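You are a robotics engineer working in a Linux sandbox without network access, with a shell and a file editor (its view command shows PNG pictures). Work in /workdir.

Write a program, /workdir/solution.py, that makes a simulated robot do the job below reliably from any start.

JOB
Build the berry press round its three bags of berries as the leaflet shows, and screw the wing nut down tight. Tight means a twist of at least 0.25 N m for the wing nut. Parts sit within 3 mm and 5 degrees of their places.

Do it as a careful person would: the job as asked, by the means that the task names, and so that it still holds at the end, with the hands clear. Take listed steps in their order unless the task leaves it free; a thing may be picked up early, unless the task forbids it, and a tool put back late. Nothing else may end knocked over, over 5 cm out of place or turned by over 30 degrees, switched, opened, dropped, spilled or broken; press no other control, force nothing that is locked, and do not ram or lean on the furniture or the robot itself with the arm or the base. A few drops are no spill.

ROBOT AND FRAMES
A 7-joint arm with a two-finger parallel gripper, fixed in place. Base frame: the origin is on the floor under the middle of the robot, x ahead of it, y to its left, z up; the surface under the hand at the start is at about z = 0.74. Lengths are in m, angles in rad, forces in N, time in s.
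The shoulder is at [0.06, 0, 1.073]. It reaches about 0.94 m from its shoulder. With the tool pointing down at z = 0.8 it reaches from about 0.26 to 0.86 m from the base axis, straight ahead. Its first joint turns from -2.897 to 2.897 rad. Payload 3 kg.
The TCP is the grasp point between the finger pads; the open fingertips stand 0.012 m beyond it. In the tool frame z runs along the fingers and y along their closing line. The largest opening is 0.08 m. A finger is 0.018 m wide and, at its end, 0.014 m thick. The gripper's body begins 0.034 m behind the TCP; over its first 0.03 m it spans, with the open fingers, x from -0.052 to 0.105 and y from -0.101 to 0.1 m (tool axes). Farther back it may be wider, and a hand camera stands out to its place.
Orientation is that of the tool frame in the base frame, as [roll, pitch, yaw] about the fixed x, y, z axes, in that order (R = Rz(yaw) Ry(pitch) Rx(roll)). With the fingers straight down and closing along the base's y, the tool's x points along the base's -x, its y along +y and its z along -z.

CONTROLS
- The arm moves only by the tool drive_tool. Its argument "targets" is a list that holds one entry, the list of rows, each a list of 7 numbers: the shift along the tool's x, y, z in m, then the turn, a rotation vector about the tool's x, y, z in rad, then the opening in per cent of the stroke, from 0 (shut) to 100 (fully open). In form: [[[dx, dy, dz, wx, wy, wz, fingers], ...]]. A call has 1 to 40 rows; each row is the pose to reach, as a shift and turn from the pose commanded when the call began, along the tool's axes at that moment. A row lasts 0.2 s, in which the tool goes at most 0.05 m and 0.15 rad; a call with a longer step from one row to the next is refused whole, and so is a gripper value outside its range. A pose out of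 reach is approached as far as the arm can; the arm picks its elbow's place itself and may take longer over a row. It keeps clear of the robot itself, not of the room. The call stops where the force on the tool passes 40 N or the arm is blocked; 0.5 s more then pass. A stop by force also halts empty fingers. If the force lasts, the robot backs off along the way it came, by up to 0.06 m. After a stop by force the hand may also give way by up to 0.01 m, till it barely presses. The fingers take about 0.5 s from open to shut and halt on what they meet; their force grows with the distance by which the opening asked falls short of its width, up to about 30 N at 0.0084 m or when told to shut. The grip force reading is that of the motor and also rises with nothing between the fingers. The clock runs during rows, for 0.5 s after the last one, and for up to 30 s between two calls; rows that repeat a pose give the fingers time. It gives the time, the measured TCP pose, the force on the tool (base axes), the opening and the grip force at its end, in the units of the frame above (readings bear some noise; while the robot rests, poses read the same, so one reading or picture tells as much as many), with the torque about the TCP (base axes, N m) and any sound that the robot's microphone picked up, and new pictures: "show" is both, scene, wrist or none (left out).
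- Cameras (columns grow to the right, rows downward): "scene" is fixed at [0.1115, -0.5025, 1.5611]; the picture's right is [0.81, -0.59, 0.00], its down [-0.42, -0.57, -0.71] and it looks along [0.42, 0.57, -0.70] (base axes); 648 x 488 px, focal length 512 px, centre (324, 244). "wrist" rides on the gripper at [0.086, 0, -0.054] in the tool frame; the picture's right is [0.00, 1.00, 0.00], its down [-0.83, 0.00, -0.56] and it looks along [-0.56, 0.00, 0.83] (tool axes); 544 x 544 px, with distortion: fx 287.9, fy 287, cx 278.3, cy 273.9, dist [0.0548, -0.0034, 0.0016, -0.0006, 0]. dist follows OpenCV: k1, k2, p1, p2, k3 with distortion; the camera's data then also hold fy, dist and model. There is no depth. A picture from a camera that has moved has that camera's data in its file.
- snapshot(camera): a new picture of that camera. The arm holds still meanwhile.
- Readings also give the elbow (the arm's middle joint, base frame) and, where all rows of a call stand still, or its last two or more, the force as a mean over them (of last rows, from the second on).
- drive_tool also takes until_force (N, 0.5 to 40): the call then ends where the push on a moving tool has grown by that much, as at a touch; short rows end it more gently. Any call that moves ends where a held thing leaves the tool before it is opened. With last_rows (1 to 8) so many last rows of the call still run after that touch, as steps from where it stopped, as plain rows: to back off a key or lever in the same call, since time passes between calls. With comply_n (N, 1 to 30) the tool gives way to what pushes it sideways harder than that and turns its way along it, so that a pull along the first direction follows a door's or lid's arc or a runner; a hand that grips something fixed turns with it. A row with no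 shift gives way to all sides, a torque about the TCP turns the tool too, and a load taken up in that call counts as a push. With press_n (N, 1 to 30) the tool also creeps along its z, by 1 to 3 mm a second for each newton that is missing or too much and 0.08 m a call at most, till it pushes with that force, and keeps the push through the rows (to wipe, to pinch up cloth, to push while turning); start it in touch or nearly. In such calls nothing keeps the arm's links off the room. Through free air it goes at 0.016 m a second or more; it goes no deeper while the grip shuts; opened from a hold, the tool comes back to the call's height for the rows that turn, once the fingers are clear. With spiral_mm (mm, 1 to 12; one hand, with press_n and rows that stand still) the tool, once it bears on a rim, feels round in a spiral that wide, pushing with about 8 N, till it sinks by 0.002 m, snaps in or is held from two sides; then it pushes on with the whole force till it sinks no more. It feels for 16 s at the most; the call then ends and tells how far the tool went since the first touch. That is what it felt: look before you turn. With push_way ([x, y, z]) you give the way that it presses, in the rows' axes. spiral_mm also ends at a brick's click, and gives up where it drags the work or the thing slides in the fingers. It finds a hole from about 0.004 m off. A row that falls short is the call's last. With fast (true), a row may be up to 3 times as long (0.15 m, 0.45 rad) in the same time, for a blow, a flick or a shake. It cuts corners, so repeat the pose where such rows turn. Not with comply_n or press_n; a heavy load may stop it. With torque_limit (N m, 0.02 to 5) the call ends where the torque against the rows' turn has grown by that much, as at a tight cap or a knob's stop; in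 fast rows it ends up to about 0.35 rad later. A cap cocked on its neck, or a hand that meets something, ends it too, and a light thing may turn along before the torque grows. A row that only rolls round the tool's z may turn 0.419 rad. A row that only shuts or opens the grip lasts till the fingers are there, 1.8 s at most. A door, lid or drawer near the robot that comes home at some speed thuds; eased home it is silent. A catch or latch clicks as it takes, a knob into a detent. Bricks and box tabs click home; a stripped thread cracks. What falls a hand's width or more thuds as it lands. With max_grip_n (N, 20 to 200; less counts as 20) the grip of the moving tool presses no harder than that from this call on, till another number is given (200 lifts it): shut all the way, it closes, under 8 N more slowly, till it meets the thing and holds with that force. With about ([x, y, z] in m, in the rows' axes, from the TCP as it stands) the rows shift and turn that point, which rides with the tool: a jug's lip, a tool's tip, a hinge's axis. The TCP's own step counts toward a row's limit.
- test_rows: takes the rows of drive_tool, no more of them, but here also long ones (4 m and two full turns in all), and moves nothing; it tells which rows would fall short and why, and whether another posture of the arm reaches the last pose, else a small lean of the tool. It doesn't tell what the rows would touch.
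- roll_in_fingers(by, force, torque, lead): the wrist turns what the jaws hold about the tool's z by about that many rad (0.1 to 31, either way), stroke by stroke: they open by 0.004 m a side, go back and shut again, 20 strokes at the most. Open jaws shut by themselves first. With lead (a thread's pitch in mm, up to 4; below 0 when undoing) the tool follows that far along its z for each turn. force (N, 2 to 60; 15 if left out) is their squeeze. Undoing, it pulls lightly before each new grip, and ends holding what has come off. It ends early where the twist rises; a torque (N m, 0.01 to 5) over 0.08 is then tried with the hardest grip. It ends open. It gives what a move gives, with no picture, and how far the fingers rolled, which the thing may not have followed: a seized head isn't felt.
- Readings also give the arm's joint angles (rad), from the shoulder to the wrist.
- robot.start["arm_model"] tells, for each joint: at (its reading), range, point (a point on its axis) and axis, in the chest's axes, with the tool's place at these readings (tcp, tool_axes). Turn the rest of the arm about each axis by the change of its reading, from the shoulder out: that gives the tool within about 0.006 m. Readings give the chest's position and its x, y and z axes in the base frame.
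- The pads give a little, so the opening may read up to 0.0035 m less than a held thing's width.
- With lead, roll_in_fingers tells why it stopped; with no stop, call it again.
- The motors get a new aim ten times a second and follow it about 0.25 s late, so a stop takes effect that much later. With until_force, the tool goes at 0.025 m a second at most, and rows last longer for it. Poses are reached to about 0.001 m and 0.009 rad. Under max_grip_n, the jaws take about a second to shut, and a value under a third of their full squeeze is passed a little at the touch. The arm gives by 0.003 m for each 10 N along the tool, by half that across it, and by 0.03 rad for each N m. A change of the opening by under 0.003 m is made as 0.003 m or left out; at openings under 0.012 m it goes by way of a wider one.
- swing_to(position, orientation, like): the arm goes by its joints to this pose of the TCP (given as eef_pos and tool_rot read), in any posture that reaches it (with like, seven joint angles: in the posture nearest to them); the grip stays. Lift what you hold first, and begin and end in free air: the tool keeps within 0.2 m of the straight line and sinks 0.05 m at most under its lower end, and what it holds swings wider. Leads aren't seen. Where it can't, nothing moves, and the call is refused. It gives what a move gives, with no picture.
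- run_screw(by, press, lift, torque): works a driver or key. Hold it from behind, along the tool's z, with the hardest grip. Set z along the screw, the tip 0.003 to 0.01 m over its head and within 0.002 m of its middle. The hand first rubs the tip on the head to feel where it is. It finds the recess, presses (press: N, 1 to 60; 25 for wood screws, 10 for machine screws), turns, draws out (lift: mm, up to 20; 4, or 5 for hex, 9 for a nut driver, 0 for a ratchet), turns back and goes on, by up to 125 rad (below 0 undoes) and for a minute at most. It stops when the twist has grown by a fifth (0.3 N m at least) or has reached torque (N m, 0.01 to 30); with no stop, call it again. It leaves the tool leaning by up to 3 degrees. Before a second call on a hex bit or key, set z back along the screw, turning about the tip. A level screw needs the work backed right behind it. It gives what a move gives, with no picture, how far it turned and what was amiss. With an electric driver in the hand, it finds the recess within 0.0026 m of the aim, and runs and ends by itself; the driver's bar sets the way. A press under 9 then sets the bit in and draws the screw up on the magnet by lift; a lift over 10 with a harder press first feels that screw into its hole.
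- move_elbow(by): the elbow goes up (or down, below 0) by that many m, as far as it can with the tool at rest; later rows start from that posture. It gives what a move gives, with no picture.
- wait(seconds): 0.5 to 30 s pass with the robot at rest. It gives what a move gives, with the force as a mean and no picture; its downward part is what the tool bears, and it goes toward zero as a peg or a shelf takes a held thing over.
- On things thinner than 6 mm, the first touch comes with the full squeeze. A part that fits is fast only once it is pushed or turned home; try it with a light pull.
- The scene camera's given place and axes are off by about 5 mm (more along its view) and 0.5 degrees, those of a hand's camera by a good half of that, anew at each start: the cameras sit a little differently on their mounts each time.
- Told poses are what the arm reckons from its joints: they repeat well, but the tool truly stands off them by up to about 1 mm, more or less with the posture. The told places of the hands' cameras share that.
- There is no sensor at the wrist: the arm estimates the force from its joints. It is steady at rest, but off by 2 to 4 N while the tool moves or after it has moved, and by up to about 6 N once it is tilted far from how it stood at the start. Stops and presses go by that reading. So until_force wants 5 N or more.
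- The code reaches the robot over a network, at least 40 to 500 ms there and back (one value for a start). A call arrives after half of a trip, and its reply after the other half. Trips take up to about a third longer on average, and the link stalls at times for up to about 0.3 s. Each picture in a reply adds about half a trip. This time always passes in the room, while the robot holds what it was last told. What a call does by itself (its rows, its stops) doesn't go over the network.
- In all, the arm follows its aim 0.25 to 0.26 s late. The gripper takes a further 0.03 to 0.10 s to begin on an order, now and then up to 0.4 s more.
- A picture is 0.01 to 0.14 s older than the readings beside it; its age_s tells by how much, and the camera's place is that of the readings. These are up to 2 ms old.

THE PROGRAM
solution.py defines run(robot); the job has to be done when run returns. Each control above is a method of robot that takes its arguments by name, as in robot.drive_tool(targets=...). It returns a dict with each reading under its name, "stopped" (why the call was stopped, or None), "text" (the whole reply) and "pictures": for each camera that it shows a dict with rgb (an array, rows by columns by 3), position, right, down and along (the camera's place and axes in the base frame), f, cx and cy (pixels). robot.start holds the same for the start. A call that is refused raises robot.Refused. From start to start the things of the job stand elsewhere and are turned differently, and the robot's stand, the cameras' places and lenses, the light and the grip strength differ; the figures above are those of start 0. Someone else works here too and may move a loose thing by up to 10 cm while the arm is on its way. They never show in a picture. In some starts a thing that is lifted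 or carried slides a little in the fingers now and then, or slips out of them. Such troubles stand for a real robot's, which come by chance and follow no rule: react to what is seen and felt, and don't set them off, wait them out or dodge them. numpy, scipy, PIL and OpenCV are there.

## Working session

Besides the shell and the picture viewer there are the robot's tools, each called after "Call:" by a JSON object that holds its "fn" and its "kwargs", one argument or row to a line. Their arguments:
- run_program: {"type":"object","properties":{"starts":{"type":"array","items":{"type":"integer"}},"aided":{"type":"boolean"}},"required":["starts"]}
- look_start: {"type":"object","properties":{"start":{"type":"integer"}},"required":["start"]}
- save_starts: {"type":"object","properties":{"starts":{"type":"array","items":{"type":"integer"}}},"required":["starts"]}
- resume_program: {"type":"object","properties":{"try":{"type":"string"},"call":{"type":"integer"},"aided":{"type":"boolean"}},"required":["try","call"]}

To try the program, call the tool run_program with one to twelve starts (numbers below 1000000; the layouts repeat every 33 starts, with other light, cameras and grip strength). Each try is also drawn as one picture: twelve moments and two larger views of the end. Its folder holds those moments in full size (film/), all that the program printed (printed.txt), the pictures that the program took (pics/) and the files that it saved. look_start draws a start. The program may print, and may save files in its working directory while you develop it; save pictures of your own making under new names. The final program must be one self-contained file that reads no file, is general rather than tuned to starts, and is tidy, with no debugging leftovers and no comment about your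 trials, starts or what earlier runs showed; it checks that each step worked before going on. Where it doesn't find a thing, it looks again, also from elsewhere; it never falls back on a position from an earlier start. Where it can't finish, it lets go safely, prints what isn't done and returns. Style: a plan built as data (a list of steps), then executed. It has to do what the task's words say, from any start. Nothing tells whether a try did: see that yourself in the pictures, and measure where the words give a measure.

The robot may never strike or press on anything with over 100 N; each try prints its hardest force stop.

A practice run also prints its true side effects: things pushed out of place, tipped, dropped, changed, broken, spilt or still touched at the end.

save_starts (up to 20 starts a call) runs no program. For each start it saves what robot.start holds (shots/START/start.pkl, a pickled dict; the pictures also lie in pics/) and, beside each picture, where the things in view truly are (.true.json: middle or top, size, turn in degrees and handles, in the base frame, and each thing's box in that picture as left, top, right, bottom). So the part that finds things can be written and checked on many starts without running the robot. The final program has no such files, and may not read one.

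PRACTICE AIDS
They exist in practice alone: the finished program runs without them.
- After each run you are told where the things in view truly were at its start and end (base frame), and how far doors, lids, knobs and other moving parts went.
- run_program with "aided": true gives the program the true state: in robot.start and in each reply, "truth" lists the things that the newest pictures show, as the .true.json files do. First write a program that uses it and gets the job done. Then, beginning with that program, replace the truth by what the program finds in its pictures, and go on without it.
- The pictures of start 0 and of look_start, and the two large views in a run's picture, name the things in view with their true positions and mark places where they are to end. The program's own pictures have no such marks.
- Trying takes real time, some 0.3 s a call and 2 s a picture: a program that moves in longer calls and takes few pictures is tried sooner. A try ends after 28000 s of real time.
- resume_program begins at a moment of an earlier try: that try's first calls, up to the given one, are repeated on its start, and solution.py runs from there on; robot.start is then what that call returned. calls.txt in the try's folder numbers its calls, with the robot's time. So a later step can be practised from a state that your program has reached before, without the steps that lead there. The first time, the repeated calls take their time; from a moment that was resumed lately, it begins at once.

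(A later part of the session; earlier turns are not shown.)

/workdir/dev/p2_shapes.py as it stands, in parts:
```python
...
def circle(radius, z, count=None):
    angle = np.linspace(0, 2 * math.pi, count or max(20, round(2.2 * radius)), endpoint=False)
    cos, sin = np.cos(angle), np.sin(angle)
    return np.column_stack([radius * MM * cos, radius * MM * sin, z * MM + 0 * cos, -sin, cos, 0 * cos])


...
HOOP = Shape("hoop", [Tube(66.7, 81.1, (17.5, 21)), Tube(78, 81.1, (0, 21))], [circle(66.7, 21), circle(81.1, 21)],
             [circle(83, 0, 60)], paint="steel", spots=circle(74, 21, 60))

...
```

```bash
cd /workdir && cat dev/p3_view.py dev/p4_find.py
```

```text
# ---------------------------------------------------------------- pictures

PAINTS = {  # by the logarithms of red over green and blue over green
    "red": lambda r, b: (r + b > 0.15) & (b < 0.08),
    "purple": lambda r, b: (r > 0.15) & (b > -0.1),
    "wood": lambda r, b: (r - b > 0.17) & (b < -0.03) & (b > -0.85),
    "brass": lambda r, b: r - b > 0.5,
    "iron": lambda r, b: (abs(r) < 0.25) & (abs(b) < 0.2),
    "slate": lambda r, b: r - b < 0.1,
}


def sample(image, uv):
    uv = np.clip(uv, -9, 9999).astype(np.float32)
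    flat = uv.reshape(-1, 2)
    flat = np.vstack([flat, np.zeros((-len(flat) % 512, 2), np.float32)]).reshape(-1, 512, 2)
    out = cv2.remap(image, flat, None, cv2.INTER_LINEAR).reshape(flat.shape[0] * 512, -1)[:uv.size // 2]
    return out.reshape(uv.shape[:-1] + image.shape[2:])


def edge_field(tone, blur):
    """Per pixel, the doubled angle of the colour gradient, scaled to at most 1 by its strength."""
    tone = cv2.GaussianBlur(tone, (0, 0), blur)
    gx, gy = (cv2.Sobel(tone, cv2.CV_32F, *order, scale=blur / 8) for order in ((1, 0), (0, 1)))
    xx, yy, xy = (gx * gx).sum(2), (gy * gy).sum(2), (gx * gy).sum(2)
    return np.dstack([xx - yy, 2 * xy]) / (xx + yy + 0.035 ** 2)[..., None]


def doubled(way):
    """What edge_field shows across an edge that runs this way."""
    x, y = way[..., 0], way[..., 1]
    return np.stack([y * y - x * x, -2 * x * y], -1) / (x * x + y * y + 1e-18)[..., None]


class View:
    """One wrist picture, with the pose of the hand that took it."""

    def __init__(self, picture, hand, mount, gap):
        self.rgb, self.hand, self.mount = picture["rgb"], hand, mount
        self.focal = np.array([picture["f"], picture.get("fy", picture["f"])], float)
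        self.centre = np.array([picture["cx"], picture["cy"]], float)
        self.dist = picture.get("dist", [0.0] * 5)
        self.tone = np.log(self.rgb.astype(np.float32) + 20)
        self.free = np.zeros(self.rgb.shape[:2], np.float32)
        self.free[4:-4, 4:-4] = 1
        half = gap / 2 / MM
        pad = grid((-9.5, 9.5), (half, half + 14.5), (-6, 12.5))
        link = np.vstack([grid((-10, 10), (half + 1, half + 15), (-3,)), grid((-11, 11), (half + 7, half + 29), (-28, -38))])
        body = grid((-10, 19), (-90, 0, 90), (-34, -45))
        for part, side in itertools.product((pad, link, body), (1, -1)):
            corners = self.project(carry(hand, part * [MM, side * MM, MM]))
            cv2.fillConvexPoly(self.free, cv2.convexHull(np.clip(corners, -2000, 2000).astype(np.int32)), 0)
        self.sharp, self.soft = (edge_field(self.tone, blur) * self.free[..., None] for blur in (0.9, 2.2))

    @property
    def eye(self):
        return (self.hand @ self.mount)[:3, 3]

    def project(self, points, mount=None):
        camera = self.hand @ (self.mount if mount is None else mount)
        local = (points - camera[:3, 3]) @ camera[:3, :3]
        depth = np.maximum(local[..., 2], 1e-3)
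        x, y = np.clip(local[..., 0] / depth, -2, 2), np.clip(local[..., 1] / depth, -2, 2)
        k1, k2, p1, p2, k3 = self.dist
        r = x * x + y * y
        gain = 1 + r * (k1 + r * (k2 + r * k3))
        return np.stack([x * gain + 2 * p1 * x * y + p2 * (r + 2 * x * x),
                         y * gain + 2 * p2 * x * y + p1 * (r + 2 * y * y)], -1) * self.focal + self.centre

    def shows(self, points, things):
        """Which points are in the picture and not behind the hand or one of the things."""
        seen = sample(self.free, self.project(points)) > 0.9
        for shape, pose in things:
            back = inverse(pose)
            eye, local = carry(back, self.eye), carry(back, points)
            for solid in shape.solids:
                seen &= ~solid.hides(eye, local, 0.3 * MM)
        return seen

    def edges(self, shape, pose, others):
        edges = shape.edges_from(carry(inverse(pose), self.eye))
        return edges[self.shows(carry(pose, edges[:, :3]), [(shape, pose), *others])]

    def painted(self, shape, pose, others):
        """Whether the picture has the shape's colour where the shape would be."""
        if shape.paint is None:
            return True
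        spots = carry(pose, shape.spots + 0.2 * MM * UP)
        spots = spots[self.shows(spots, [(shape, pose), *others])]
        if not len(spots):
            return False
        red, green, blue = sample(self.tone, self.project(spots)).T
        glare = np.minimum(red, blue) > math.log(245)
        return np.mean(PAINTS[shape.paint](red - green, blue - green) | glare) >= 0.4

    def trace(self, edges, poses):
        uv = self.project(carry(poses, edges[:, :3]))
        return uv, self.project(carry(poses, edges[:, :3] + 1e-4 * edges[:, 3:])) - uv

    def scores(self, edges, poses, field):
        uv, way = self.trace(edges, poses)
        return (sample(field, uv) * doubled(way)).sum(-1).sum(-1) / max(len(edges), 1)

    def snap(self, edges, pose, reach):
        """Moves each edge point across its edge to the nearest strong step in colour."""
        uv, way = self.trace(edges, pose)
        way /= np.linalg.norm(way, axis=1)[:, None] + 1e-12
        normal = way[:, ::-1] * [1, -1]
        offsets = span(reach + 1.5, 0.5)
        across = uv[:, None] + offsets[None, :, None] * normal[:, None]
        profile = sum(sample(self.tone, across + k * way[:, None]) for k in (-1.2, 0, 1.2)) / 3
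        slope = np.linalg.norm(profile[:, 4:] + profile[:, 3:-1] - profile[:, 1:-3] - profile[:, :-4], axis=2) / 3
        offsets = offsets[3:-3]
        before, here, after = slope[:, :-2], slope[:, 1:-1], slope[:, 2:]
        merit = np.where((here > before) & (here >= after), np.sqrt(here) * np.exp(-0.5 * (offsets / reach) ** 2), 0)
        pick = np.arange(len(uv)), merit.argmax(1)
        bend = np.minimum(before[pick] - 2 * here[pick] + after[pick], -1e-9)
        offset = offsets[pick[1]] + 0.25 * np.clip((before[pick] - after[pick]) / bend, -2, 2)
        weight = np.clip((here[pick] - 0.02) / 0.06, 0, 1) * (merit[pick] > 0)
        return uv + offset[:, None] * normal, normal, weight


def descend(misfit, weight, start, sigma, slack):
    """Robust least squares with a prior: the parameters are near 0, by sigma."""
    values = start.copy()
    for _ in range(3):
        error = misfit(values)
        slopes = np.column_stack([(misfit(values + 1e-5 * unit) - error) / 1e-5 for unit in np.eye(len(values))])
        for _ in range(4):
            trust = weight / (1 + (error / slack) ** 2)
            change = -np.linalg.solve(slopes.T @ (slopes * trust[:, None]) + np.diag(sigma ** -2.0),
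                                      slopes.T @ (error * trust) + values * sigma ** -2.0)
            values, error = values + change, error + slopes @ change
        if np.abs(change).max() < 1e-3:
            break
    return values


def refine(view, shape, pose, others, sigma, pivot=None, start=None, reaches=(3.0, 2.0, 1.5)):
    """Fits the shape to the picture; it may move by about sigma along and round the pivot's axes."""
    pivot = frame(pose[:3, 3]) if pivot is None else pivot
    local = inverse(pivot) @ pose
    values = np.zeros(6) if start is None else start
    for reach in reaches:
        edges = view.edges(shape, pivot @ step_of(values) @ local, others)
        if len(edges) < 12:
            return pose, 0.0
        found, normal, weight = view.snap(edges, pivot @ step_of(values) @ local, reach)
        values = descend(lambda six: ((view.project(carry(pivot @ step_of(six) @ local, edges[:, :3])) - found) * normal).sum(1),
                         weight, values, np.array(sigma), reach / 3)
    pose = pivot @ step_of(values) @ local
    return pose, float(view.scores(edges, pose, view.sharp))


# ---------------------------------------------------------------- finding parts

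RESTING = (0.01, 0.01, 1e-5, 1e-5, 1e-5, 0.1)
ROUGHLY_RESTING = (0.01, 0.01, 0.004, 0.004, 0.004, 0.1)


def sweep(view, shape, z, around, half, count):
    """The likeliest poses of the shape standing at height z, from its top outline alone."""
    level = z + shape.top[0, 2]
    size = float(np.abs(shape.top[:, :2]).max()) * 1.1
    pitch = max(0.7 * MM, (view.eye[2] - level) / view.focal[0], (half + size) / 260, size / 60)
    axis = span(half + size, pitch)
    places = np.dstack([*np.meshgrid(axis + around[0], axis + around[1]), np.full((len(axis), len(axis)), level)])
    uv = view.project(places)
    field = edge_field(sample(view.tone, uv), 1.0) * (sample(view.free, uv) > 0.99)[..., None]
    yaws = np.arange(0, shape.period, min(1.8 * pitch / size, 7.5 * DEG)) if shape.angular else [0.0]
    reach = round(1.45 * size / pitch)
    maps = []
    for yaw in yaws:
        top = turned(shape.top, [yaw])
        kernel = np.zeros((2 * reach + 1, 2 * reach + 1, 2), np.float32)
        cells = np.round(top[:, :2] / pitch).astype(int) + reach
        np.add.at(kernel, (cells[:, 1], cells[:, 0]), doubled(top[:, 3:5]) / len(top))
        maps.append(sum(cv2.filter2D(field[..., k], -1, kernel[..., k], borderType=cv2.BORDER_CONSTANT) for k in (0, 1)))
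    best, which = np.max(maps, 0), np.argmax(maps, 0)
    peaks = (best == cv2.dilate(best, np.ones((7, 7)))) & (best > 0.12) & (np.abs(places[..., :2] - around[:2]).max(-1) < half)
    cells = np.argwhere(peaks)[np.argsort(-best[peaks])][:count]
    return [upright(*places[i, j, :2], z, yaws[which[i, j]]) for i, j in cells]


def spout_scores(view, pan, others):
    """How well the ribs and the spout fit for each of the turns that leave the sockets alike."""
    poses = [pan @ upright(yaw=angle) for angle in SOCKETS]
    return np.array([view.scores(PAN_MARKS[view.shows(carry(pose, PAN_MARKS[:, :3]), [(PAN, pose), *others])], pose, view.sharp)
                     for pose in poses])


def sightings(view, shape, z, around, half, others, count=6, sigma=RESTING):
    """Scores and poses of what looks like the shape standing at height z, the best first."""
    found = []
    for pose in sweep(view, shape, z, around, half, count):
        if shape.period and not shape.angular:
            poses = pose @ step_of(np.outer(np.arange(0, shape.period, 1.5 * DEG), [0, 0, 0, 0, 0, 1]))
            pose = poses[np.argmax(view.scores(shape.edges, poses, view.sharp + view.soft))]
        pose, score = refine(view, shape, pose, others, sigma)
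        if shape is PAN:
            pose, score = refine(view, shape, pose @ upright(yaw=SOCKETS[np.argmax(spout_scores(view, pose, others))]), others, sigma)
        if view.painted(shape, pose, others):
            in_sight = view.shows(carry(pose, shape.top[:, :3]), []).mean()
            found.append((score * min(1.0, in_sight / 0.6), pose))
    return sorted(found, key=lambda sighting: -sighting[0])


def track(view, shape, pose, others, offsets, sigma, pivot=None):
    """Fits a shape that is near the given pose, beginning from the best of a set of offsets."""
    pivot = frame(pose[:3, 3]) if pivot is None else pivot
    edges = view.edges(shape, pose, others)
    if len(edges) < 12:
        return pose, 0.0
    edges = edges[::max(1, len(edges) // 110)]
    scores = view.scores(edges, pivot @ step_of(offsets) @ inverse(pivot) @ pose, view.soft + view.sharp)
    cost = 0.02 * np.linalg.norm(offsets / np.array(sigma), axis=1)
    fits = [refine(view, shape, pose, others, sigma, pivot, start) for start in (np.zeros(6), offsets[np.argmax(scores - cost)])]
    return fits[1] if fits[1][1] > fits[0][1] + 0.03 else fits[0]


def calibrate(views, poses, mount):
    """The camera's true seat on the hand and the pan's pose, from views of the pan with a fit each."""
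    guess = at_height(upright(*np.mean([pose[:3, 3] for pose in poses], 0), yaw_of(poses[-1])), TABLE)
    sigma = np.array([2 * MM] * 3 + [0.003] * 3 + [0.02, 0.02, MM, 0.1])
    values = np.zeros(10)
    for reach in (2.0, 2.0, 1.5, 1.5):
        edges = [view.edges(PAN, pose, []) for view, pose in zip(views, poses)]
        snapped = [view.snap(seen, pose, reach) for view, seen, pose in zip(views, edges, poses)]

        def misfit(x):
            seat, pan = mount @ step_of(x[:6]), guess @ upright(*x[6:])
            return np.concatenate([((view.project(carry(pan, seen[:, :3]), seat) - found) * normal).sum(1)
                                   for view, seen, (found, normal, _) in zip(views, edges, snapped)])

        for slack in (4.0, reach / 3):
            values = descend(misfit, np.concatenate([weight for *_, weight in snapped]) / 4, values, sigma, slack)
        poses = [guess @ upright(*values[6:])] * len(views)
        for view in views:
            view.mount = mount @ step_of(values[:6])
    return views[0].mount, poses[0]
```

```bash
cd /workdir && cat dev/p5_arm.py; cat dev/dbg.py; cat dev/mk.sh
```

```text
# ---------------------------------------------------------------- the arm

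FULLY_OPEN = 0.08
SHOULDER = np.array([0.06, 0.0, 1.073])
LONGEST_STRETCH = 0.708
EASY_STRETCH = 0.69
TWIST_RANGE = (-108 * DEG, 198 * DEG)
HAND_BODY = np.vstack([grid((-18, 0, 18), span(100, 6.25), (-34,)), grid((-18, 18), span(100, 12.5), (-50, -70)),
                       grid((-52, -40, -28), (-16, -8, 0, 8, 16), (-45, -63, -82)), grid((75, 90, 105), (-13, 0, 13), (-52,)),
                       *(grid((x,), (-8, 0, 8), (z,)) for x, z in ((30, -86), (40, -83), (50, -79), (60, -75), (70, -71)))]) * MM


class Trouble(Exception):
    """Something did not go as planned; the step may be tried again."""


def hand_points(opening):
    half = opening / 2 / MM
    finger = np.vstack([grid((-9, 0, 9), (half, half + 7, half + 14), (12, 3, -6)),
                        grid((-10, 0, 10), (half + 6, half + 13, half + 20), (-18,)), grid((-11, 11), (half + 26,), (-28,))])
    return np.vstack([finger * MM, finger * [MM, -MM, MM], HAND_BODY])


def bearing(hand):
    return math.atan2(hand[1, 3] - SHOULDER[1], hand[0, 3] - SHOULDER[0])


def tilt_and_yaw(hand):
    """Splits the hand's orientation; the yaw is unwrapped into the range of the last joint."""
    back = -hand[:3, 2]
    axis = np.cross(UP, back)
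    tilt = axis / (np.linalg.norm(axis) + 1e-12) * math.atan2(np.linalg.norm(axis), back[2])
    yaw = yaw_of(spin(-tilt) @ hand[:3, :3] @ spin([0, math.pi, 0]))
    middle = bearing(hand) + sum(TWIST_RANGE) / 2
    return tilt, middle + wrapped(yaw - middle)


def stretch(hand):
    """How far the wrist's centre is from the shoulder."""
    along = hand[:3, 2]
    way = SHOULDER - (hand[:3, 3] - 0.207 * along)
    return math.hypot(np.linalg.norm(way - (way @ along) * along) - 0.088, way @ along)


def reachable(hand):
    return stretch(hand) < LONGEST_STRETCH and TWIST_RANGE[0] < tilt_and_yaw(hand)[1] - bearing(hand) < TWIST_RANGE[1]


def between(start, end, share):
    (tilt0, yaw0), (tilt1, yaw1) = tilt_and_yaw(start), tilt_and_yaw(end)
    level = hand_at(start[:3, 3] + share * (end[:3, 3] - start[:3, 3]), yaw0 + share * (yaw1 - yaw0))
    return frame(level[:3, 3], spin(tilt0 + share * (tilt1 - tilt0)) @ level[:3, :3])


def angle_between(one, other):
    return float(Rotation.from_matrix(one[:3, :3].T @ other[:3, :3]).magnitude())


class Arm:
    def __init__(self, robot):
        self.robot, self.reading = robot, robot.start
        self.aim = self.pose
        self.opening = FULLY_OPEN
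        picture = robot.start["pictures"]["wrist"]
        axes = Rotation.from_matrix(np.column_stack([picture[key] for key in ("right", "down", "along")])).as_matrix()
        self.mount = inverse(self.pose) @ frame(picture["position"], axes)

    @property
    def pose(self):
        return frame(self.reading["eef_pos"], Rotation.from_euler("xyz", self.reading["tool_rot"]).as_matrix())

    @property
    def gap(self):
        return self.reading["finger_gap"]

    def drive(self, poses, **options):
        """Sends poses as rows; tells why the arm stopped short, or None."""
        for first in range(0, len(poses), 40):
            batch = poses[first:first + 40]
            steps = [inverse(self.aim) @ pose for pose in batch]
            rows = [[*map(float, step[:3, 3]), *map(float, Rotation.from_matrix(step[:3, :3]).as_rotvec()),
                     100 * self.opening / FULLY_OPEN] for step in steps]
            try:
                self.reading = self.robot.drive_tool(targets=[rows], **options)
            except self.robot.Refused as refusal:
                raise Trouble(f"a move was refused: {refusal}") from None
            self.aim = batch[-1]
            strayed = np.linalg.norm(self.pose[:3, 3] - self.aim[:3, 3]) > 5 * MM or angle_between(self.pose, self.aim) > 0.04
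            if self.reading["stopped"] or strayed or "press_n" in options:
                self.aim = self.pose
            if self.reading["stopped"]:
                return self.reading["stopped"]
        return None

    def move(self, *targets, step=0.045, rest=1, **options):
        """Goes along straight lines through the targets."""
        poses, start = [], self.aim
        for target in targets:
            (tilt0, yaw0), (tilt1, yaw1) = tilt_and_yaw(start), tilt_and_yaw(target)
            count = math.ceil(max(np.linalg.norm(target[:3, 3] - start[:3, 3]) / step,
                                  (np.linalg.norm(tilt1 - tilt0) + abs(yaw1 - yaw0)) / 0.14, 1))
            poses += [between(start, target, (k + 1) / count) for k in range(count)] + [target] * rest
            start = target
        return self.drive(poses, **options)

    def shift(self, by, **options):
        return self.move(shifted(self.aim, by), **options)

    def feel(self, by, force=9.0):
        """Shifts slowly and stops at a touch."""
        return self.shift(by, step=2.5 * MM, rest=0, until_force=force)

    def roll(self, angle, step=0.3, **options):
        count = math.ceil(abs(angle) / step)
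        return self.drive([self.aim @ upright(yaw=angle * (k + 1) / count) for k in range(count)], **options)

    def jaws(self, opening):
        self.opening = min(opening, FULLY_OPEN)
        self.drive([self.aim] * 2)

    def centre(self, point, target):
        """Brings a point that rides with the hand over the target; a small hop frees the joints from sticking."""
        for _ in range(3):
            error = (target - carry(self.pose, point)) * [1, 1, 0]
            if np.linalg.norm(error) < 0.5 * MM:
                return
            self.move(shifted(self.aim, error + 4 * MM * UP), shifted(self.aim, error), rest=1)

    def look(self):
        return View(self.robot.snapshot(camera="wrist")["pictures"]["wrist"], self.pose, self.mount, self.gap)




# ======== development only
import pickle as _pk, traceback as _tb, time as _tm
_LOG=[]; _N=[0]; _JOB=[None]
def _xy(p): return '(%.1f %.1f %.1f y%.1f t%.1f)'%(*(p[:3,3]*1000),yaw_of(p)/DEG,math.acos(min(1,abs(p[2,2])))/DEG)
def _log(*a):
    j=_JOB[0]; _LOG.append('[%d %.0fs] '%(_N[0],j.arm.reading['clock'] if j else 0)+' '.join(str(x) for x in a))
class _Rob:
    def __init__(s,r): s.r=r; s.start=r.start; s.Refused=r.Refused
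    def __getattr__(s,k):
        f=getattr(s.r,k)
        def g(**kw):
            o=f(**kw); _N[0]+=1
            snd=[l for l in o['text'].split('\n') if 'sound' in l or 'hear' in l]
            if o['stopped'] or snd or k not in('drive_tool','snapshot'): _log('  stop',{a:b for a,b in kw.items() if a!='targets'},o.get('eef_pos'),'F',o.get('wrist_force'),'T',o.get('wrist_torque'),'gap',o.get('finger_gap'),(o['stopped'] or '')[:110],snd or '')
            s.truth=o.get('truth')
            return o
        return g
_V=[]
_look=Arm.look
def _look2(s):
    v=_look(s); j=_JOB[0]; v.n=_N[0]
    T=lambda L:[(t.part.shape.name,t.pose.copy()) for t in L]
    _V.append(dict(n=_N[0],hand=v.hand,mount=v.mount,gap=s.gap,pan=j.pan,table=j.table,trays=list(j.trays),loose=T(j.loose),built=T(j.built),held=T([j.held] if j.held else []),truth=s.robot.truth))
    return v
Arm.look=_look2
_track=track
def track(view,shape,pose,others,offsets,sigma,pivot=None):
    p,s=_track(view,shape,pose,others,offsets,sigma,pivot)
    pv=frame(pose[:3,3]) if pivot is None else pivot; d=inverse(pv)@p@inverse(pose)@pv
    _log('  track',shape.name,'held' if pivot is not None else '','%.2f'%s,'n',len(view.edges(shape,p,others)),np.round(d[:3,3]*1000,1),np.round(Rotation.from_matrix(d[:3,:3]).as_rotvec()/DEG,1))
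    return p,s
def _wrap(name,after):
    f=getattr(Job,name)
    def g(s,*a,**k):
        r=f(s,*a,**k); after(s,r,*a); return r
    setattr(Job,name,g)
_wrap('take_stock',lambda s,r,*a:_log('stock',r,'pan',_xy(s.pan),'trays',[_xy(t) for t in s.trays],[t.part.shape.name+'(%.0f %.0f %.0f)'%tuple(t.pose[:3,3]*1000) for t in s.loose]))
_wrap('close_look',lambda s,r,t:_log('  close',r,t.part.shape.name,_xy(t.pose),'hand',_xy(s.arm.pose)))
_wrap('slide_tray',lambda s,r,t,d:_log('slide',_xy(t),d))
_wrap('find_tray',lambda s,r,t:_log('tray',_xy(r)))
_wrap('find_pan',lambda s,r:_log('!find_pan',_xy(s.pan)))
_wrap('holds_twist',lambda s,r:_log('twist',r,s.arm.reading['wrist_torque']))
_wrap('insert',lambda s,r,*a:_log('  in',_xy(inverse(s.pan@r)@s.arm.pose@s.held.pose),'F',s.arm.reading['wrist_force']))
_co=carry_out
_print=print
_EV=[]
def print(*a): _log('!!',*a); _EV.append(_LOG[-1][:170])
def carry_out(job,name,action,args):
    _JOB[0]=job; _log('STEP',name); r=_co(job,name,action,args)
    if action is Job.calibrate: _log('mount',np.round(job.arm.mount[:3,3]*1000,1),'pan',_xy(job.pan))
    return r
_run=run
def run(robot):
    t=_tm.process_time()
    try: _run(_Rob(robot))
    except Exception: _EV.append(_tb.format_exc()[-700:]); _log(_tb.format_exc())
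    open('log.txt','w').write('\n'.join(_LOG)+'\n'); _pk.dump(_V,open('views.pkl','wb'))
    _print('\n'.join(_EV[-10:])); _print('cpu %.0f'%(_tm.process_time()-t))
#!/bin/sh
cd /workdir; cat dev/p[1-9]_*.py > final.py
if [ "$1" = final ]; then cp final.py solution.py; else cat final.py dev/dbg.py > solution.py; fi
python -c "import solution" && python -m pyflakes final.py 2>/dev/null; rm -rf __pycache__
```

```bash
cd /workdir && cat dev/p6_job.py
```

```text
# ---------------------------------------------------------------- the parts and how they are handled

@dataclass(eq=False)
class Part:
    """Heights are those of the part's underside above the table."""
    shape: Shape
    count: int
    width: float            # between the pads
    slack: float            # how much wider the jaws open to take it
    grips: list             # poses of the hand in the part's frame
    turns: np.ndarray       # turns about its axis that are as good in its seat
    entry: float            # where it begins to enter its seat
    engaged: float          # from here down it may be let go
    levels: tuple = (4 * MM, 0.0)
    wobble: tuple = (2 * MM, 0.4 * MM, 2 * MM, 0.01, 0.05, 0.01)


@dataclass(eq=False)
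class Thing:
    part: Part
    pose: np.ndarray


ALL_ROUND = np.arange(0, 360, 10) * DEG
BOTH_WAYS = np.array([0, math.pi])
FLOOR, SOCKET_TOP, STAVE_TOP, SPINDLE_TOP = 36 * MM, 51 * MM, 151 * MM, 194 * MM

BAGS = Part(BAG, 3, 46.5 * MM, 22 * MM, [hand_at(69 * MM * UP, yaw, lean * DEG) for lean in (13, 17, 21) for yaw in ALL_ROUND],
            ALL_ROUND, entry=SOCKET_TOP, engaged=FLOOR + 3.5 * MM)
STAVES = Part(STAVE, 10, 9.3 * MM, 18 * MM, [hand_at(115 * MM * UP, yaw, lean * DEG) for lean in (0, 10, 20, 30) for yaw in BOTH_WAYS],
              BOTH_WAYS, entry=SOCKET_TOP, engaged=SOCKET_TOP - 2.5 * MM)
HOOPS = Part(HOOP, 1, 15 * MM, 16 * MM,
             [hand_at(74 * MM * heading(at) + 23.5 * MM * UP, at + side * math.pi / 2) for at in ALL_ROUND for side in (1, -1)],
             ALL_ROUND, entry=STAVE_TOP, engaged=STAVE_TOP - 4 * MM, wobble=(1.5 * MM, 0.7 * MM, 2 * MM, 0.03, 0.04, 0.02))
BOARDS = Part(BOARD, 1, 45.8 * MM, 16 * MM, [hand_at(30 * MM * heading(yaw) + 27.2 * MM * UP, yaw) for yaw in BOTH_WAYS],
              BOTH_WAYS, entry=SPINDLE_TOP, engaged=118 * MM)
BLOCKS = Part(BLOCK, 1, 52 * MM, 18 * MM, [hand_at(24.5 * MM * UP, yaw) for yaw in ALL_ROUND],
              ALL_ROUND, entry=SPINDLE_TOP, engaged=146 * MM)
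WASHERS = Part(WASHER, 1, 39.4 * MM, 18 * MM, [hand_at(z * MM * UP, yaw) for z in (10, 13) for yaw in ALL_ROUND],
               ALL_ROUND, entry=SPINDLE_TOP, engaged=181 * MM, levels=(12 * MM, 4 * MM, 0.0))
NUTS = Part(NUT, 1, 30.8 * MM, 18 * MM, [hand_at(24 * MM * UP, yaw) for yaw in BOTH_WAYS],
            ALL_ROUND, entry=SPINDLE_TOP, engaged=191 * MM)
PARTS = (BAGS, STAVES, HOOPS, BOARDS, BLOCKS, WASHERS, NUTS)

SLIDES = grid(span(6 * MM, 1.5 * MM), [0], np.arange(-3, 13, 1.5) * MM, [0], span(14 * DEG, DEG), [0])
NUDGES = grid(span(6 * MM, MM), span(6 * MM, MM), [0], [0], [0], span(3 * DEG, DEG))
PERCHES = grid(span(4 * MM, 2 * MM), span(4 * MM, 2 * MM), np.arange(0, 25, 2) * MM, span(0.06, 0.03), span(0.06, 0.03), [0])

SURVEYS = (  # x, y, distance of the camera, turn of the hand against its bearing
    [(0.64, 0.45, 0.43, 160 * DEG), (0.62, 0.13, 0.43, 160 * DEG), (0.62, -0.19, 0.43, 160 * DEG)],
    [(x, y, 0.33, 90 * DEG) for x, ys in ((0.5, (-0.25, 0.0, 0.25, 0.5)), (0.7, (0.5, 0.25, 0.0, -0.25))) for y in ys],
)
CALIBRATION_POSES = (  # turn against the bearing, offset from the spindle, height, lean
    (170 * DEG, 0.01, 0.25, 0.0), (85 * DEG, 0.01, 0.25, 0.2), (0.0, 0.03, 0.26, 0.4), (0.0, -0.03, 0.24, -0.15), (-90 * DEG, 0.01, 0.25, 0.0))
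TIGHT = 0.55


def clearance(points, things):
    near = [(shape, pose) for shape, pose in things if np.linalg.norm(points[0, :2] - pose[:2, 3]) < 0.36]
    return min([solid.distance(carry(inverse(pose), points)).min() for shape, pose in near for solid in shape.solids], default=1.0)


def overlap(one, other):
    return min(clearance(carry(a[1], a[0].edges[:, :3]), [b]) for a, b in ((one, other), (other, one))) < -MM


# ---------------------------------------------------------------- the job

class Job:
    def __init__(self, robot):
        self.arm = Arm(robot)
        self.table = TABLE
        self.pan = None
        self.trays = []
        self.loose = []         # things still to be fitted
        self.built = []         # things in the press, with poses in the pan's frame
        self.held = None        # the thing in the hand, with its pose in the hand's frame
        self.taken_from = None
        self.mirages = []       # sightings that a close look did not bear out
        self.tray_home = None

    # -------- what is where

    def press(self):
        return [] if self.pan is None else [(PAN, self.pan)] + [(t.part.shape, self.pan @ t.pose) for t in self.built]

    def scenery(self, without=None):
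        return self.press() + [(TRAY, pose) for pose in self.trays] + [(t.part.shape, t.pose) for t in self.loose if t is not without]

    def in_hand(self):
        return [(self.held.part.shape, self.arm.pose @ self.held.pose)] if self.held else []

    def tray_under(self, pose):
        return next((tray for tray in self.trays if np.all(np.abs((inverse(tray) @ pose)[:2, 3]) < (0.167, 0.14))), None)

    def ground(self, pose):
        return self.table + (0.0 if self.tray_under(pose) is None else 4 * MM)

    # -------- moving about

    def go(self, *targets, **options):
        """A move that nothing should stop."""
        stopped = self.arm.move(*targets, **options)
        self.check_hold()
        if stopped:
            raise Trouble(f"the arm was stopped: {stopped}")

    def check_hold(self):
        if self.held and self.arm.gap < self.held.part.width - 5 * MM:
            name, self.held = self.held.part.shape.name, None
            raise Trouble(f"the {name} slipped out of the fingers")

    def safe_height(self, hand, over_press):
        """The height of the hand at which it and its load clear the things below."""
        points = hand_points(self.arm.gap)
        if self.held:
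            points = np.vstack([points, carry(self.held.pose, self.held.part.shape.edges[:, :3])])
        return self.table + (0.222 if over_press else 0.142) - (points @ hand[2, :3]).min()

    def travel(self, target):
        """Up, over and down to the target."""
        start = self.arm.aim
        route = [at_height(start, max(start[2, 3], self.safe_height(start, self.pan is None or apart(start, self.pan) < 0.15)))]
        end = at_height(target, max(target[2, 3], self.safe_height(target, self.pan is None or apart(target, self.pan) < 0.15)))
        legs = math.ceil(apart(start, target) / 0.15)
        for k in range(1, legs):
            stop = between(route[0], end, k / legs)
            stop = at_height(stop, max(stop[2, 3], self.safe_height(stop, self.pan is None or apart(stop, self.pan) < 0.25)))
            while stretch(stop) > LONGEST_STRETCH:
                stop = shifted(stop, -0.01 * heading(bearing(stop)))
            route.append(stop)
        self.go(route[0], *route, end, end, target, target, rest=0)

    def viewpoint(self, place, distance, turn, lean=0.3):
        """The reachable pose of the hand from which the camera has the place in the middle of its free view."""
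        yaw = bearing(frame(place)) + turn
        for lean in np.arange(lean, -0.5, -0.1):
            hand = hand_at(place, yaw, lean)
            camera = hand @ self.arm.mount
            ray = camera[:3, :3] @ [0, -0.28, 0.96]
            hand = shifted(hand, place - distance * ray - camera[:3, 3])
            if reachable(hand):
                return hand
        while stretch(hand) > EASY_STRETCH:
            hand = shifted(hand, -0.01 * heading(bearing(hand)))
        return hand

    def look_from(self, hand):
        self.travel(hand)
        return self.arm.look()

    def handiest(self, hands, opening, things, also=lambda hand: 0.0):
        """The index of the pose with the most room and the least stretch, or None if none will do."""
        points, now = hand_points(opening), tilt_and_yaw(self.arm.aim)[1]
        costs = []
        for hand in hands:
            cost = math.inf
            if reachable(hand):
                placed = carry(hand, points)
                room = clearance(placed, things)
                if room > 0.5 * MM and placed[:, 2].min() > self.ground(hand) + 0.5 * MM:
                    tilt, yaw = tilt_and_yaw(hand)
                    cost = (max(0.0, 7 * MM - room) / MM + 0.3 * max(0.0, stretch(hand) - EASY_STRETCH) / MM
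                            + 4 * np.linalg.norm(tilt) + 0.2 * abs(yaw - now) + also(hand))
            costs.append(cost)
        return int(np.argmin(costs)) if min(costs) < math.inf else None

    # -------- finding things

    def survey(self):
        """Looks over the table until the pan and all loose parts are found."""
        if not self.held:
            self.arm.opening = FULLY_OPEN
        views = []
        for stops in SURVEYS:
            if abs(stops[-1][1] - self.arm.aim[1, 3]) < abs(stops[0][1] - self.arm.aim[1, 3]):
                stops = stops[::-1]
            views += [self.look_from(self.viewpoint(np.array([x, y, self.table]), distance, turn)) for x, y, distance, turn in stops]
            if self.pan is None:
                self.pan = self.pan_among(views, ROUGHLY_RESTING)
            if self.pan is not None and self.take_stock(views):
                return
        if self.pan is None:
            raise Trouble("the pan is not to be seen")

    def pan_among(self, views, sigma=RESTING):
        """The pan's pose as seen best, wherever it stands in the views."""
        found = []
        for view in views:
            found += sightings(view, PAN, self.table, view.eye, 0.3, self.in_hand(), 4, sigma)
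            if self.built:
                riders = [(t.part.shape, t.pose) for t in self.built]
                guesses = [pose for _, pose in found]
                if any(shape is HOOP for shape, _ in riders):
                    guesses += sweep(view, HOOP, self.table + 133.5 * MM, view.eye, 0.3, 2)
                found = [self.loaded_pan(view, guess, riders) for guess in guesses]
        score, pose = max(found, key=lambda sighting: sighting[0], default=(0.0, None))
        return at_height(pose, self.table) if score > 0.5 else None

    def loaded_pan(self, view, guess, riders):
        """Fits the pan at a guessed place, with what is built on it, over all its turns."""
        fits = []
        for yaw in yaw_of(self.pan) + span(45 * DEG, 3 * DEG):
            pose = upright(*guess[:2, 3], self.table, yaw)
            things = [(PAN, pose)] + [(shape, pose @ seat) for shape, seat in riders]
            seen = [(view.edges(shape, place, things + self.in_hand()), place) for shape, place in things]
            fits.append((sum(len(edges) * view.scores(edges, place, view.soft) for edges, place in seen), pose, things))
        _, pose, things = max(fits, key=lambda fit: fit[0])
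        return track(view, PAN, pose, things[1:] + self.in_hand(), NUDGES, RESTING)[::-1]

    def take_stock(self, views):
        """Lists the trays and the loose parts anew; tells whether all were found."""
        wanted = {part: part.count - sum(t.part is part for t in self.built + ([self.held] if self.held else [])) for part in PARTS}
        trays, found = [], []
        for view in views:
            trays += sightings(view, TRAY, self.table, view.eye, 0.25, self.press(), 3)
            for part in PARTS:
                for level in part.levels[:-1] if wanted[part] else ():
                    found += [(score, Thing(part, pose)) for score, pose in
                              sightings(view, part.shape, self.table + level, view.eye, 0.3, self.press(), 3 + 3 * wanted[part])]
        self.trays, self.loose = [], []
        for score, pose in sorted(trays, key=lambda sighting: -sighting[0]):
            if score > 0.45 and all(apart(pose, tray) > 0.27 for tray in self.trays):
                self.trays.append(pose @ upright(yaw=math.pi * (pose[0, 0] < 0)))
        for score, thing in sorted(found, key=lambda sighting: -sighting[0]):
            taken = self.press() + [(t.part.shape, t.pose) for t in self.loose]
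            if (score > 0.48 and wanted[thing.part] and not any(overlap((thing.part.shape, thing.pose), other) for other in taken)
                    and not any(t.part is thing.part and apart(t.pose, thing.pose) < 6 * MM for t in self.mirages + self.loose)):
                self.loose.append(thing)
                wanted[thing.part] -= 1
        return not any(wanted.values())

    def calibrate(self):
        """Measures the camera's seat on the hand, and the pan, from five sides of the pan."""
        views, poses = [], []
        for turn, offset, height, lean in CALIBRATION_POSES * 2:
            yaw = bearing(self.pan) + turn
            view = self.look_from(hand_at(self.pan[:3, 3] + offset * heading(yaw) + height * UP, yaw, lean))
            found = sightings(view, PAN, self.table, self.pan[:3, 3], 0.15, [], 3, ROUGHLY_RESTING)
            if not found or found[0][0] < 0.5:
                self.pan = None
                self.survey()
                continue
            self.pan = at_height(upright(*found[0][1][:3, 3], yaw_of(found[0][1])), self.table)
            views, poses = views[-4:] + [view], poses[-4:] + [found[0][1]]
            if len(views) == 5:
                mount, pan = calibrate(views, poses, self.arm.mount)
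                fits = [refine(view, PAN, pan, [], RESTING) for view in views]
                if all(score > 0.6 and apart(pose, pan) < 0.9 * MM for pose, score in fits):
                    self.arm.mount, self.table = mount, pan[2, 3]
                    self.pan = pan @ upright(yaw=SOCKETS[np.argmax(sum(spout_scores(view, pan, []) for view in views))])
                    return
                for view in views:
                    view.mount = self.arm.mount
        raise Trouble("the views of the pan do not agree")

    def watch_pan(self, view):
        """Updates the pan's pose; tells whether it still stood where it was last seen."""
        others = self.scenery()[1:] + self.in_hand()
        if len(view.edges(PAN, self.pan, others)) < 60:
            return True
        pose, score = track(view, PAN, self.pan, others, NUDGES, (1.5 * MM, 1.5 * MM, 1e-5, 1e-5, 1e-5, 0.015))
        if score > 0.5:
            still, self.pan = apart(pose, self.pan) < 3 * MM, pose
            return still
        self.find_pan()
        return False

    def find_pan(self):
        for turn, distance in ((0.0, 0.42), (90 * DEG, 0.42), (170 * DEG, 0.48)):
            pan = self.pan_among([self.look_from(self.viewpoint(self.pan[:3, 3], distance, turn, 0.0))])
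            if pan is not None:
                self.pan = pan
                return
        raise Trouble("the pan is not to be seen")

    def close_look(self, thing):
        """Measures a loose thing from the hand's place over it; tells whether it is there."""
        view, part, others = self.arm.look(), thing.part, self.scenery(thing)
        levels = [self.table + level for level in part.levels] if thing.pose[2, 3] < self.table + 0.02 else [thing.pose[2, 3]]
        found = [sighting for z in levels for sighting in sightings(view, part.shape, z, thing.pose[:3, 3], 0.02, others, 3)
                 if sighting[0] > 0.45]
        if not found:
            return False

        def merit(sighting):
            score, pose = sighting
            return score + 0.1 * (abs(pose[2, 3] - self.ground(pose)) < MM or pose[2, 3] > self.table + 0.01)

        pose = max(found, key=merit)[1]
        turn = wrapped(yaw_of(pose) - yaw_of(thing.pose), math.pi) if part.shape.period else 0.0
        thing.pose = upright(*pose[:3, 3], yaw_of(thing.pose) + turn)
        return True

    # -------- taking a part

    def next_loose(self, part):
        """The farthest bag first, so that the tray is drawn near only once; else the nearest of its kind."""
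        if not any(thing.part is part for thing in self.loose):
            self.survey()
        things = sorted((thing for thing in self.loose if thing.part is part), key=lambda thing: apart(thing.pose, frame(SHOULDER)))
        if not things:
            raise Trouble(f"no {part.shape.name} is to be seen")
        return things[-1 if part is BAGS else 0]

    def choose_grip(self, thing, nearer=np.zeros(3)):
        """The best grip on the thing, if it and its surroundings were shifted by nearer."""
        part = thing.part
        things = [(shape, shifted(pose, nearer)) for shape, pose in self.scenery(thing)]
        hands = [shifted(thing.pose, nearer) @ grip for grip in part.grips]
        best = self.handiest(hands, part.width + part.slack, things, lambda hand: 20 * hand[2, 3])
        return None if best is None else part.grips[best]

    def fetch(self, part):
        thing = self.next_loose(part)
        grip = self.choose_grip(thing)
        if grip is None:
            self.draw_near(thing)
            thing = self.next_loose(part)
            grip = self.choose_grip(thing)
        self.arm.opening = part.width + part.slack
        for _ in range(4):
            if grip is None:
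                raise Trouble(f"the hand cannot get at the {part.shape.name}")
            expected = thing.pose
            self.travel(shifted(expected @ grip, 0.07 * UP))
            if not self.close_look(thing):
                self.mirages.append(thing)
                self.loose = []
                raise Trouble(f"the {part.shape.name} is not where it was seen")
            if apart(thing.pose, expected) < 12 * MM and angle_between(thing.pose, expected) < 8 * DEG and reachable(thing.pose @ grip):
                break
            grip = self.choose_grip(thing)
        self.grasp(thing, grip)

    def grasp(self, thing, grip):
        part, hand = thing.part, thing.pose @ grip
        above = part.shape.edges[:, 2].max() - grip[2, 3] + 0.018
        self.go(shifted(hand, above * UP), step=0.02)
        self.arm.centre(np.zeros(3), hand[:3, 3])
        self.arm.feel((hand[2, 3] - self.arm.pose[2, 3]) * UP, 10)
        if self.arm.pose[2, 3] - hand[2, 3] < 3 * MM:
            self.arm.jaws(0.0)
        if abs(self.arm.gap - part.width) > 3.5 * MM:
            self.arm.jaws(part.width + part.slack)
            self.go(shifted(self.arm.aim, 0.05 * UP), step=0.02)
            raise Trouble(f"the fingers missed the {part.shape.name}")
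        self.loose.remove(thing)
        self.held = Thing(part, inverse(shifted(grip, (self.arm.pose[2, 3] - hand[2, 3]) * UP)))
        self.taken_from, self.mirages = thing.pose, []
        self.go(shifted(self.arm.aim, 0.025 * UP), step=0.01, rest=0)

    def watch_held(self, view):
        """Measures how the part sits in the fingers."""
        part = self.held.part
        pose, score = track(view, part.shape, view.hand @ self.held.pose, [], SLIDES, part.wobble, view.hand)
        if score > 0.3:
            self.held.pose = inverse(view.hand) @ pose

    # -------- the tray

    def slide_tray(self, tray, distance):
        """Hooks both fingertips on the tray's near rim and slides it along its length."""
        start, rim = (-0.148, -0.155) if distance < 0 else (-0.19, -0.179)
        hand = tray @ hand_at((start, 0, 0.0185), 0.0, -8 * DEG)
        self.arm.opening = 0.06
        self.travel(shifted(hand, 0.03 * UP))
        self.arm.feel(-0.03 * UP)
        if self.arm.pose[2, 3] < hand[2, 3] + 4 * MM:
            self.arm.feel((rim - start + distance) * tray[:3, 0], 30)
            self.arm.shift(-math.copysign(6 * MM, distance) * tray[:3, 0])
        self.go(shifted(self.arm.aim, 0.05 * UP), step=0.02)

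    def find_tray(self, tray):
        view = self.look_from(self.viewpoint(tray[:3, 3], 0.4, 0.0, 0.0))
        found = sightings(view, TRAY, self.table, tray[:3, 3], 0.13, self.press(), 3)
        if not found or found[0][0] < 0.4:
            raise Trouble("the tray is not to be seen")
        return found[0][1] @ upright(yaw=math.pi * (found[0][1][0, 0] < 0))

    def draw_near(self, thing):
        """Pulls the tray towards the robot until the thing on it is within easy reach."""
        tray = self.tray_under(thing.pose)
        if tray is None:
            return
        distance = next((d for d in np.arange(0.01, 0.2, 0.01) if self.choose_grip(thing, -d * tray[:3, 0]) is not None), None)
        if distance is not None:
            tray = self.find_tray(tray)
            self.tray_home = tray if self.tray_home is None else self.tray_home
            self.slide_tray(tray, -distance - 0.015)
            self.survey()

    def return_tray(self):
        for _ in range(3):
            if self.tray_home is None:
                return
            tray = self.find_tray(min(self.trays + [shifted(self.tray_home, -0.1 * self.tray_home[:3, 0])],
                                      key=lambda pose: apart(pose, self.tray_home)))
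            self.trays = [pose for pose in self.trays if apart(pose, tray) > 0.2] + [tray]
            distance = (inverse(tray) @ self.tray_home)[0, 3]
            if distance < 0.02:
                self.tray_home = None
            else:
                self.slide_tray(tray, distance - 0.008)
        if self.tray_home is not None:
            raise Trouble("the tray did not slide back")

    # -------- fitting a part

    def lowest(self, seat):
        """How low the held part's underside can go at its seat before the hand would touch the press."""
        part = self.held.part
        points = carry(self.pan @ seat @ inverse(self.held.pose), hand_points(part.width + 12 * MM))
        for rise in np.arange(-3, 30, 0.5) * MM:
            if clearance(points + rise * UP, self.press()) > 1.2 * MM:
                return seat[2, 3] + rise
        return math.inf

    def choose_turn(self, seat):
        """The seat, turned in the one of its equal ways that suits the hand best."""
        part = self.held.part
        seats = [seat @ upright(yaw=turn) for turn in part.turns]
        hands = [self.pan @ at_height(pose, max(pose[2, 3], part.engaged)) @ inverse(self.held.pose) for pose in seats]

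        def preference(hand):
            cost = 0.0 if reachable(at_height(hand, self.safe_height(hand, True))) else math.inf
            if part is STAVES:      # the camera sees the foot only where no neighbour stands on its side
                cost += 3 * (clearance(carry(hand, np.array([[0.04, 0, 0.06]])), self.press()) < 0.02)
            if part is NUTS:        # leaves the wrist room for half a turn
                cost += 5 * abs(tilt_and_yaw(hand)[1] - bearing(hand) - 135 * DEG)
            return cost

        best = self.handiest(hands, part.width + 12 * MM, self.press(), preference)
        if best is None:
            raise Trouble(f"the hand cannot bring the {part.shape.name} to its place")
        return seats[best]

    def hover(self, seat, height):
        return self.pan @ at_height(seat, height) @ inverse(self.held.pose)

    def insert(self, seat):
        """Lowers the held part into its seat, until it may be let go; gives the seat as turned."""
        part, near = self.held.part, False
        aside = np.zeros(3)
        for attempt in range(8):
            if not near:
                seat = self.choose_turn(seat)
                self.travel(self.hover(seat, SPINDLE_TOP + 0.02))
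                view = self.arm.look()
                self.watch_held(view)
                if not self.watch_pan(view):
                    continue
            self.go(self.hover(seat, SPINDLE_TOP + 0.02) if not near else self.arm.aim, self.hover(seat, part.entry + 8 * MM), step=0.03)
            view = self.arm.look()
            self.watch_held(view)
            near = self.watch_pan(view)
            if not near:
                continue
            target = self.hover(seat, part.entry + 8 * MM)
            if angle_between(target, self.arm.aim) > 0.015:
                self.go(target)
            self.arm.centre(self.held.pose[:3, 3], (self.pan @ seat)[:3, 3] + aside)
            self.arm.feel((self.table + self.lowest(seat) - self.underside()) * UP)
            self.check_hold()
            if self.underside() < self.table + part.engaged:
                return seat
            self.go(shifted(self.arm.aim, (self.table + part.entry + 8 * MM - self.underside()) * UP), step=0.01)
            aside = 1.5 * MM * heading(2.4 * attempt) * (attempt > 0)
        raise Trouble(f"the {part.shape.name} does not go into its place")

    def underside(self):
        return (self.arm.pose @ self.held.pose)[2, 3]

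    def release(self):
        self.arm.jaws(self.held.part.width + 12 * MM)
        self.held = None
        self.go(shifted(self.arm.aim, 0.02 * UP), shifted(self.arm.aim, 0.085 * UP), step=0.02, rest=1)

    def inspect(self, part, seat):
        """Looks whether the part sits in its seat; if it sits askew, it counts as loose again."""
        self.built.append(Thing(part, seat))
        view = self.arm.look()
        if not self.watch_pan(view):
            view = self.look_from(self.viewpoint((self.pan @ seat)[:3, 3], 0.26, 0.0, 0.0))
        self.built.pop()
        goal = self.pan @ seat
        sigma = (3 * MM, 3 * MM, 1e-5, 1e-5, 1e-5, 1e-5) if part is BAGS else (1.5 * MM, 1.5 * MM, 3 * MM, 0.02, 0.02, 0.03)
        pose, score = track(view, part.shape, goal, self.press(), NUDGES if part is BAGS else PERCHES, sigma)
        middle = part.shape.edges[:, 2].max() / 2 * UP
        off = np.linalg.norm(carry(pose, middle) - carry(goal, middle))
        if score > 0.35 and off < 2.6 * MM and pose[2, 2] > math.cos(4 * DEG):
            self.built.append(Thing(part, seat))
            return
        if score > 0.35:
            self.loose.append(Thing(part, upright(*pose[:3, 3], yaw_of(pose))))
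        raise Trouble(f"the {part.shape.name} does not sit in its place")

    def fit(self, part, seat):
        if not self.held:
            self.fetch(part)
        seat = self.insert(seat)
        self.release()
        self.inspect(part, seat)

    # -------- the nut

    def screw_down(self, part, seat):
        """Runs the nut down by half turns and tightens it."""
        arm = self.arm
        if not self.held:
            self.fetch(part)
        self.insert(seat)
        grip = self.held.pose
        self.held = None
        tight = 0
        for _ in range(30):
            start = arm.aim
            room = tilt_and_yaw(start)[1] - bearing(start) - TWIST_RANGE[0]
            stopped = arm.roll(min(math.pi, room), 0.3 if not tight else 0.1, press_n=5, torque_limit=TIGHT)
            down = (arm.pose @ grip)[2, 3] - self.table - seat[2, 3] < 2.5 * MM
            tight = tight + 1 if stopped and down else 0
            if tight >= 2 and self.holds_twist():
                break
            arm.jaws(part.width + 14 * MM)
            yaw = tilt_and_yaw(arm.pose)[1]
            if yaw - bearing(start) < TWIST_RANGE[1] - math.pi:
                hand = hand_at([*self.pan[:2, 3], arm.pose[2, 3]], yaw)
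                self.go(shifted(hand, 0.028 * UP), step=0.02)
                arm.roll(-math.pi, 0.4)
                arm.feel(-0.028 * UP, 12)
            arm.jaws(0.0)
        else:
            raise Trouble("the nut does not get tight")
        arm.jaws(part.width + 14 * MM)
        self.go(shifted(arm.aim, 0.085 * UP), step=0.02)
        self.built.append(Thing(part, seat))

    def holds_twist(self):
        """Winds the wrist up in small steps, until it reads a steady twist well above what counts as tight."""
        rest = self.arm.reading["wrist_torque"][2]
        for _ in range(6):
            self.arm.roll(0.015)
            if self.arm.reading["wrist_torque"][2] - max(rest, 0.0) > TIGHT:
                return True
        return False

    # -------- ending

    def let_go(self):
        """Sets down what is still in the hand and leaves the hand clear above the table."""
        if self.held:
            hand = at_height(self.taken_from, self.taken_from[2, 3]) @ inverse(self.held.pose)
            self.travel(shifted(hand, 0.03 * UP))
            self.arm.feel(-0.032 * UP)
            self.release()
        self.go(at_height(self.arm.aim, max(self.arm.aim[2, 3], self.table + 0.3)))


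def on_ring(radius, angle, z):
    return upright(*(radius * heading(angle))[:2], z, angle + math.pi / 2)


# Seats are in the pan's frame, whose x points to the spout.
PLAN = [
    ("find the pan and the parts", Job.survey, ()),
    ("measure the pan and the camera", Job.calibrate, ()),
    *((f"stand bag {k + 1} between the ribs", Job.fit, (BAGS, on_ring(34 * MM, angle, FLOOR))) for k, angle in enumerate(RIBS + 60 * DEG)),
    *((f"stand stave {k + 1} in its socket", Job.fit, (STAVES, on_ring(69.7 * MM, angle, FLOOR))) for k, angle in enumerate(SOCKETS)),
    ("push the tray back", Job.return_tray, ()),
    ("put the hoop over the staves", Job.fit, (HOOPS, upright(z=133.5 * MM))),
    ("lay the board on the bags", Job.fit, (BOARDS, upright(z=114 * MM, yaw=math.pi / 2))),
    ("put the block on the board", Job.fit, (BLOCKS, upright(z=142 * MM))),
    ("put the washer on the block", Job.fit, (WASHERS, upright(z=172 * MM))),
    ("screw the wing nut down tight", Job.screw_down, (NUTS, upright(z=178 * MM))),
]
ATTEMPTS = 6


def carry_out(job, name, action, arguments):
    for _ in range(ATTEMPTS):
        try:
            action(job, *arguments)
            return True
        except Trouble as trouble:
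            print(f"{name}: {trouble}")
    return False


def run(robot):
    job = Job(robot)
    left = list(PLAN)
    while left and carry_out(job, *left[0]):
        left.pop(0)
    carry_out(job, "let go", Job.let_go, ())
    print("Not done: " + "; ".join(name for name, *_ in left) if left else "The press is built and the wing nut is tight.")
```

```bash
cd /workdir && python - <<'E'
s=open('dev/p2_shapes.py').read()
s=s.replace('''[circle(83, 0, 60)], paint="steel", spots=circle(74, 21, 60))''','''[circle(83, 0, 60)])''')
open('dev/p2_shapes.py','w').write(s)
E
dev/mk.sh; grep -n steel final.py
```

```text
(no output)
```

Call:
{"fn": "run_program", "kwargs": {
  "starts": [0]
}}

```text
start 0: the program ran to its end; ended at 1097 s after 581 calls; force stops 0; side effects: none; picture: runs/018_start0/film.png
truly, at the start (base frame, m): berry press pan middle [0.601, 0.091, 0.837], turned -85.0 degrees; muslin berry bag middle [0.737, 0.487, 0.783], turned -95.0 degrees; muslin berry bag middle [0.729, 0.397, 0.783], turned -95.0 degrees; muslin berry bag middle [0.722, 0.307, 0.783], turned -95.0 degrees; press stave middle [0.558, 0.511, 0.801], turned -95.0 degrees; press stave middle [0.554, 0.461, 0.801], turned -95.0 degrees; press stave middle [0.55, 0.411, 0.801], turned -95.0 degrees; press stave middle [0.546, 0.361, 0.801], turned -95.0 degrees; press stave middle [0.542, 0.312, 0.801], turned -95.0 degrees; press stave middle [0.643, 0.504, 0.801], turned -95.0 degrees; press stave middle [0.639, 0.454, 0.801], turned -95.0 degrees; press stave middle [0.635, 0.404, 0.801], turned -95.0 degrees; press stave middle [0.631, 0.355, 0.801], turned -95.0 degrees; press stave middle [0.627, 0.305, 0.801], turned -95.0 degrees; basket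 hoop middle [0.694, -0.197, 0.754], turned -91.0 degrees; pressing board middle [0.534, -0.179, 0.758], turned -91.0 degrees
truly, at the end (base frame, m): berry press pan middle [0.62, 0.112, 0.837], turned 164.0 degrees; muslin berry bag middle [0.608, 0.064, 0.815], turned 49.0 degrees; muslin berry bag middle [0.649, 0.105, 0.815], turned -141.0 degrees; press stave middle [0.674, 0.058, 0.833], turned 146.0 degrees; press stave middle [0.596, 0.03, 0.833], turned 74.0 degrees; press stave middle [0.558, 0.137, 0.833], turned 146.0 degrees; press stave middle [0.593, 0.164, 0.833], turned 110.0 degrees; press stave middle [0.636, 0.165, 0.833], turned 74.0 degrees; press stave middle [0.672, 0.14, 0.833], turned -142.0 degrees; press stave middle [0.687, 0.099, 0.833], turned -178.0 degrees; press stave middle [0.64, 0.031, 0.833], turned 110.0 degrees; press stave middle [0.561, 0.054, 0.833], turned -142.0 degrees; press stave middle [0.546, 0.095, 0.833], turned 2.0 degrees; basket hoop middle [0.616, 0.096, 0.883], turned 160.0 degrees; pressing board middle [0.616, 0.097, 0.868], turned 164.0 degrees; pressing block middle [0.616, 0.098, 0.897], turned 163.0 degrees
[470 812s] !! screw the wing nut down tight: the nut does not get tight
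[492 854s] !! screw the wing nut down tight: no nut is to be seen
[514 911s] !! screw the wing nut down tight: no nut is to be seen
[536 968s] !! screw the wing nut down tight: no nut is to be seen
[558 1025s] !! screw the wing nut down tight: no nut is to be seen
[580 1081s] !! screw the wing nut down tight: no nut is to be seen
[581 1097s] !! Not done: screw the wing nut down tight
cpu 123
```

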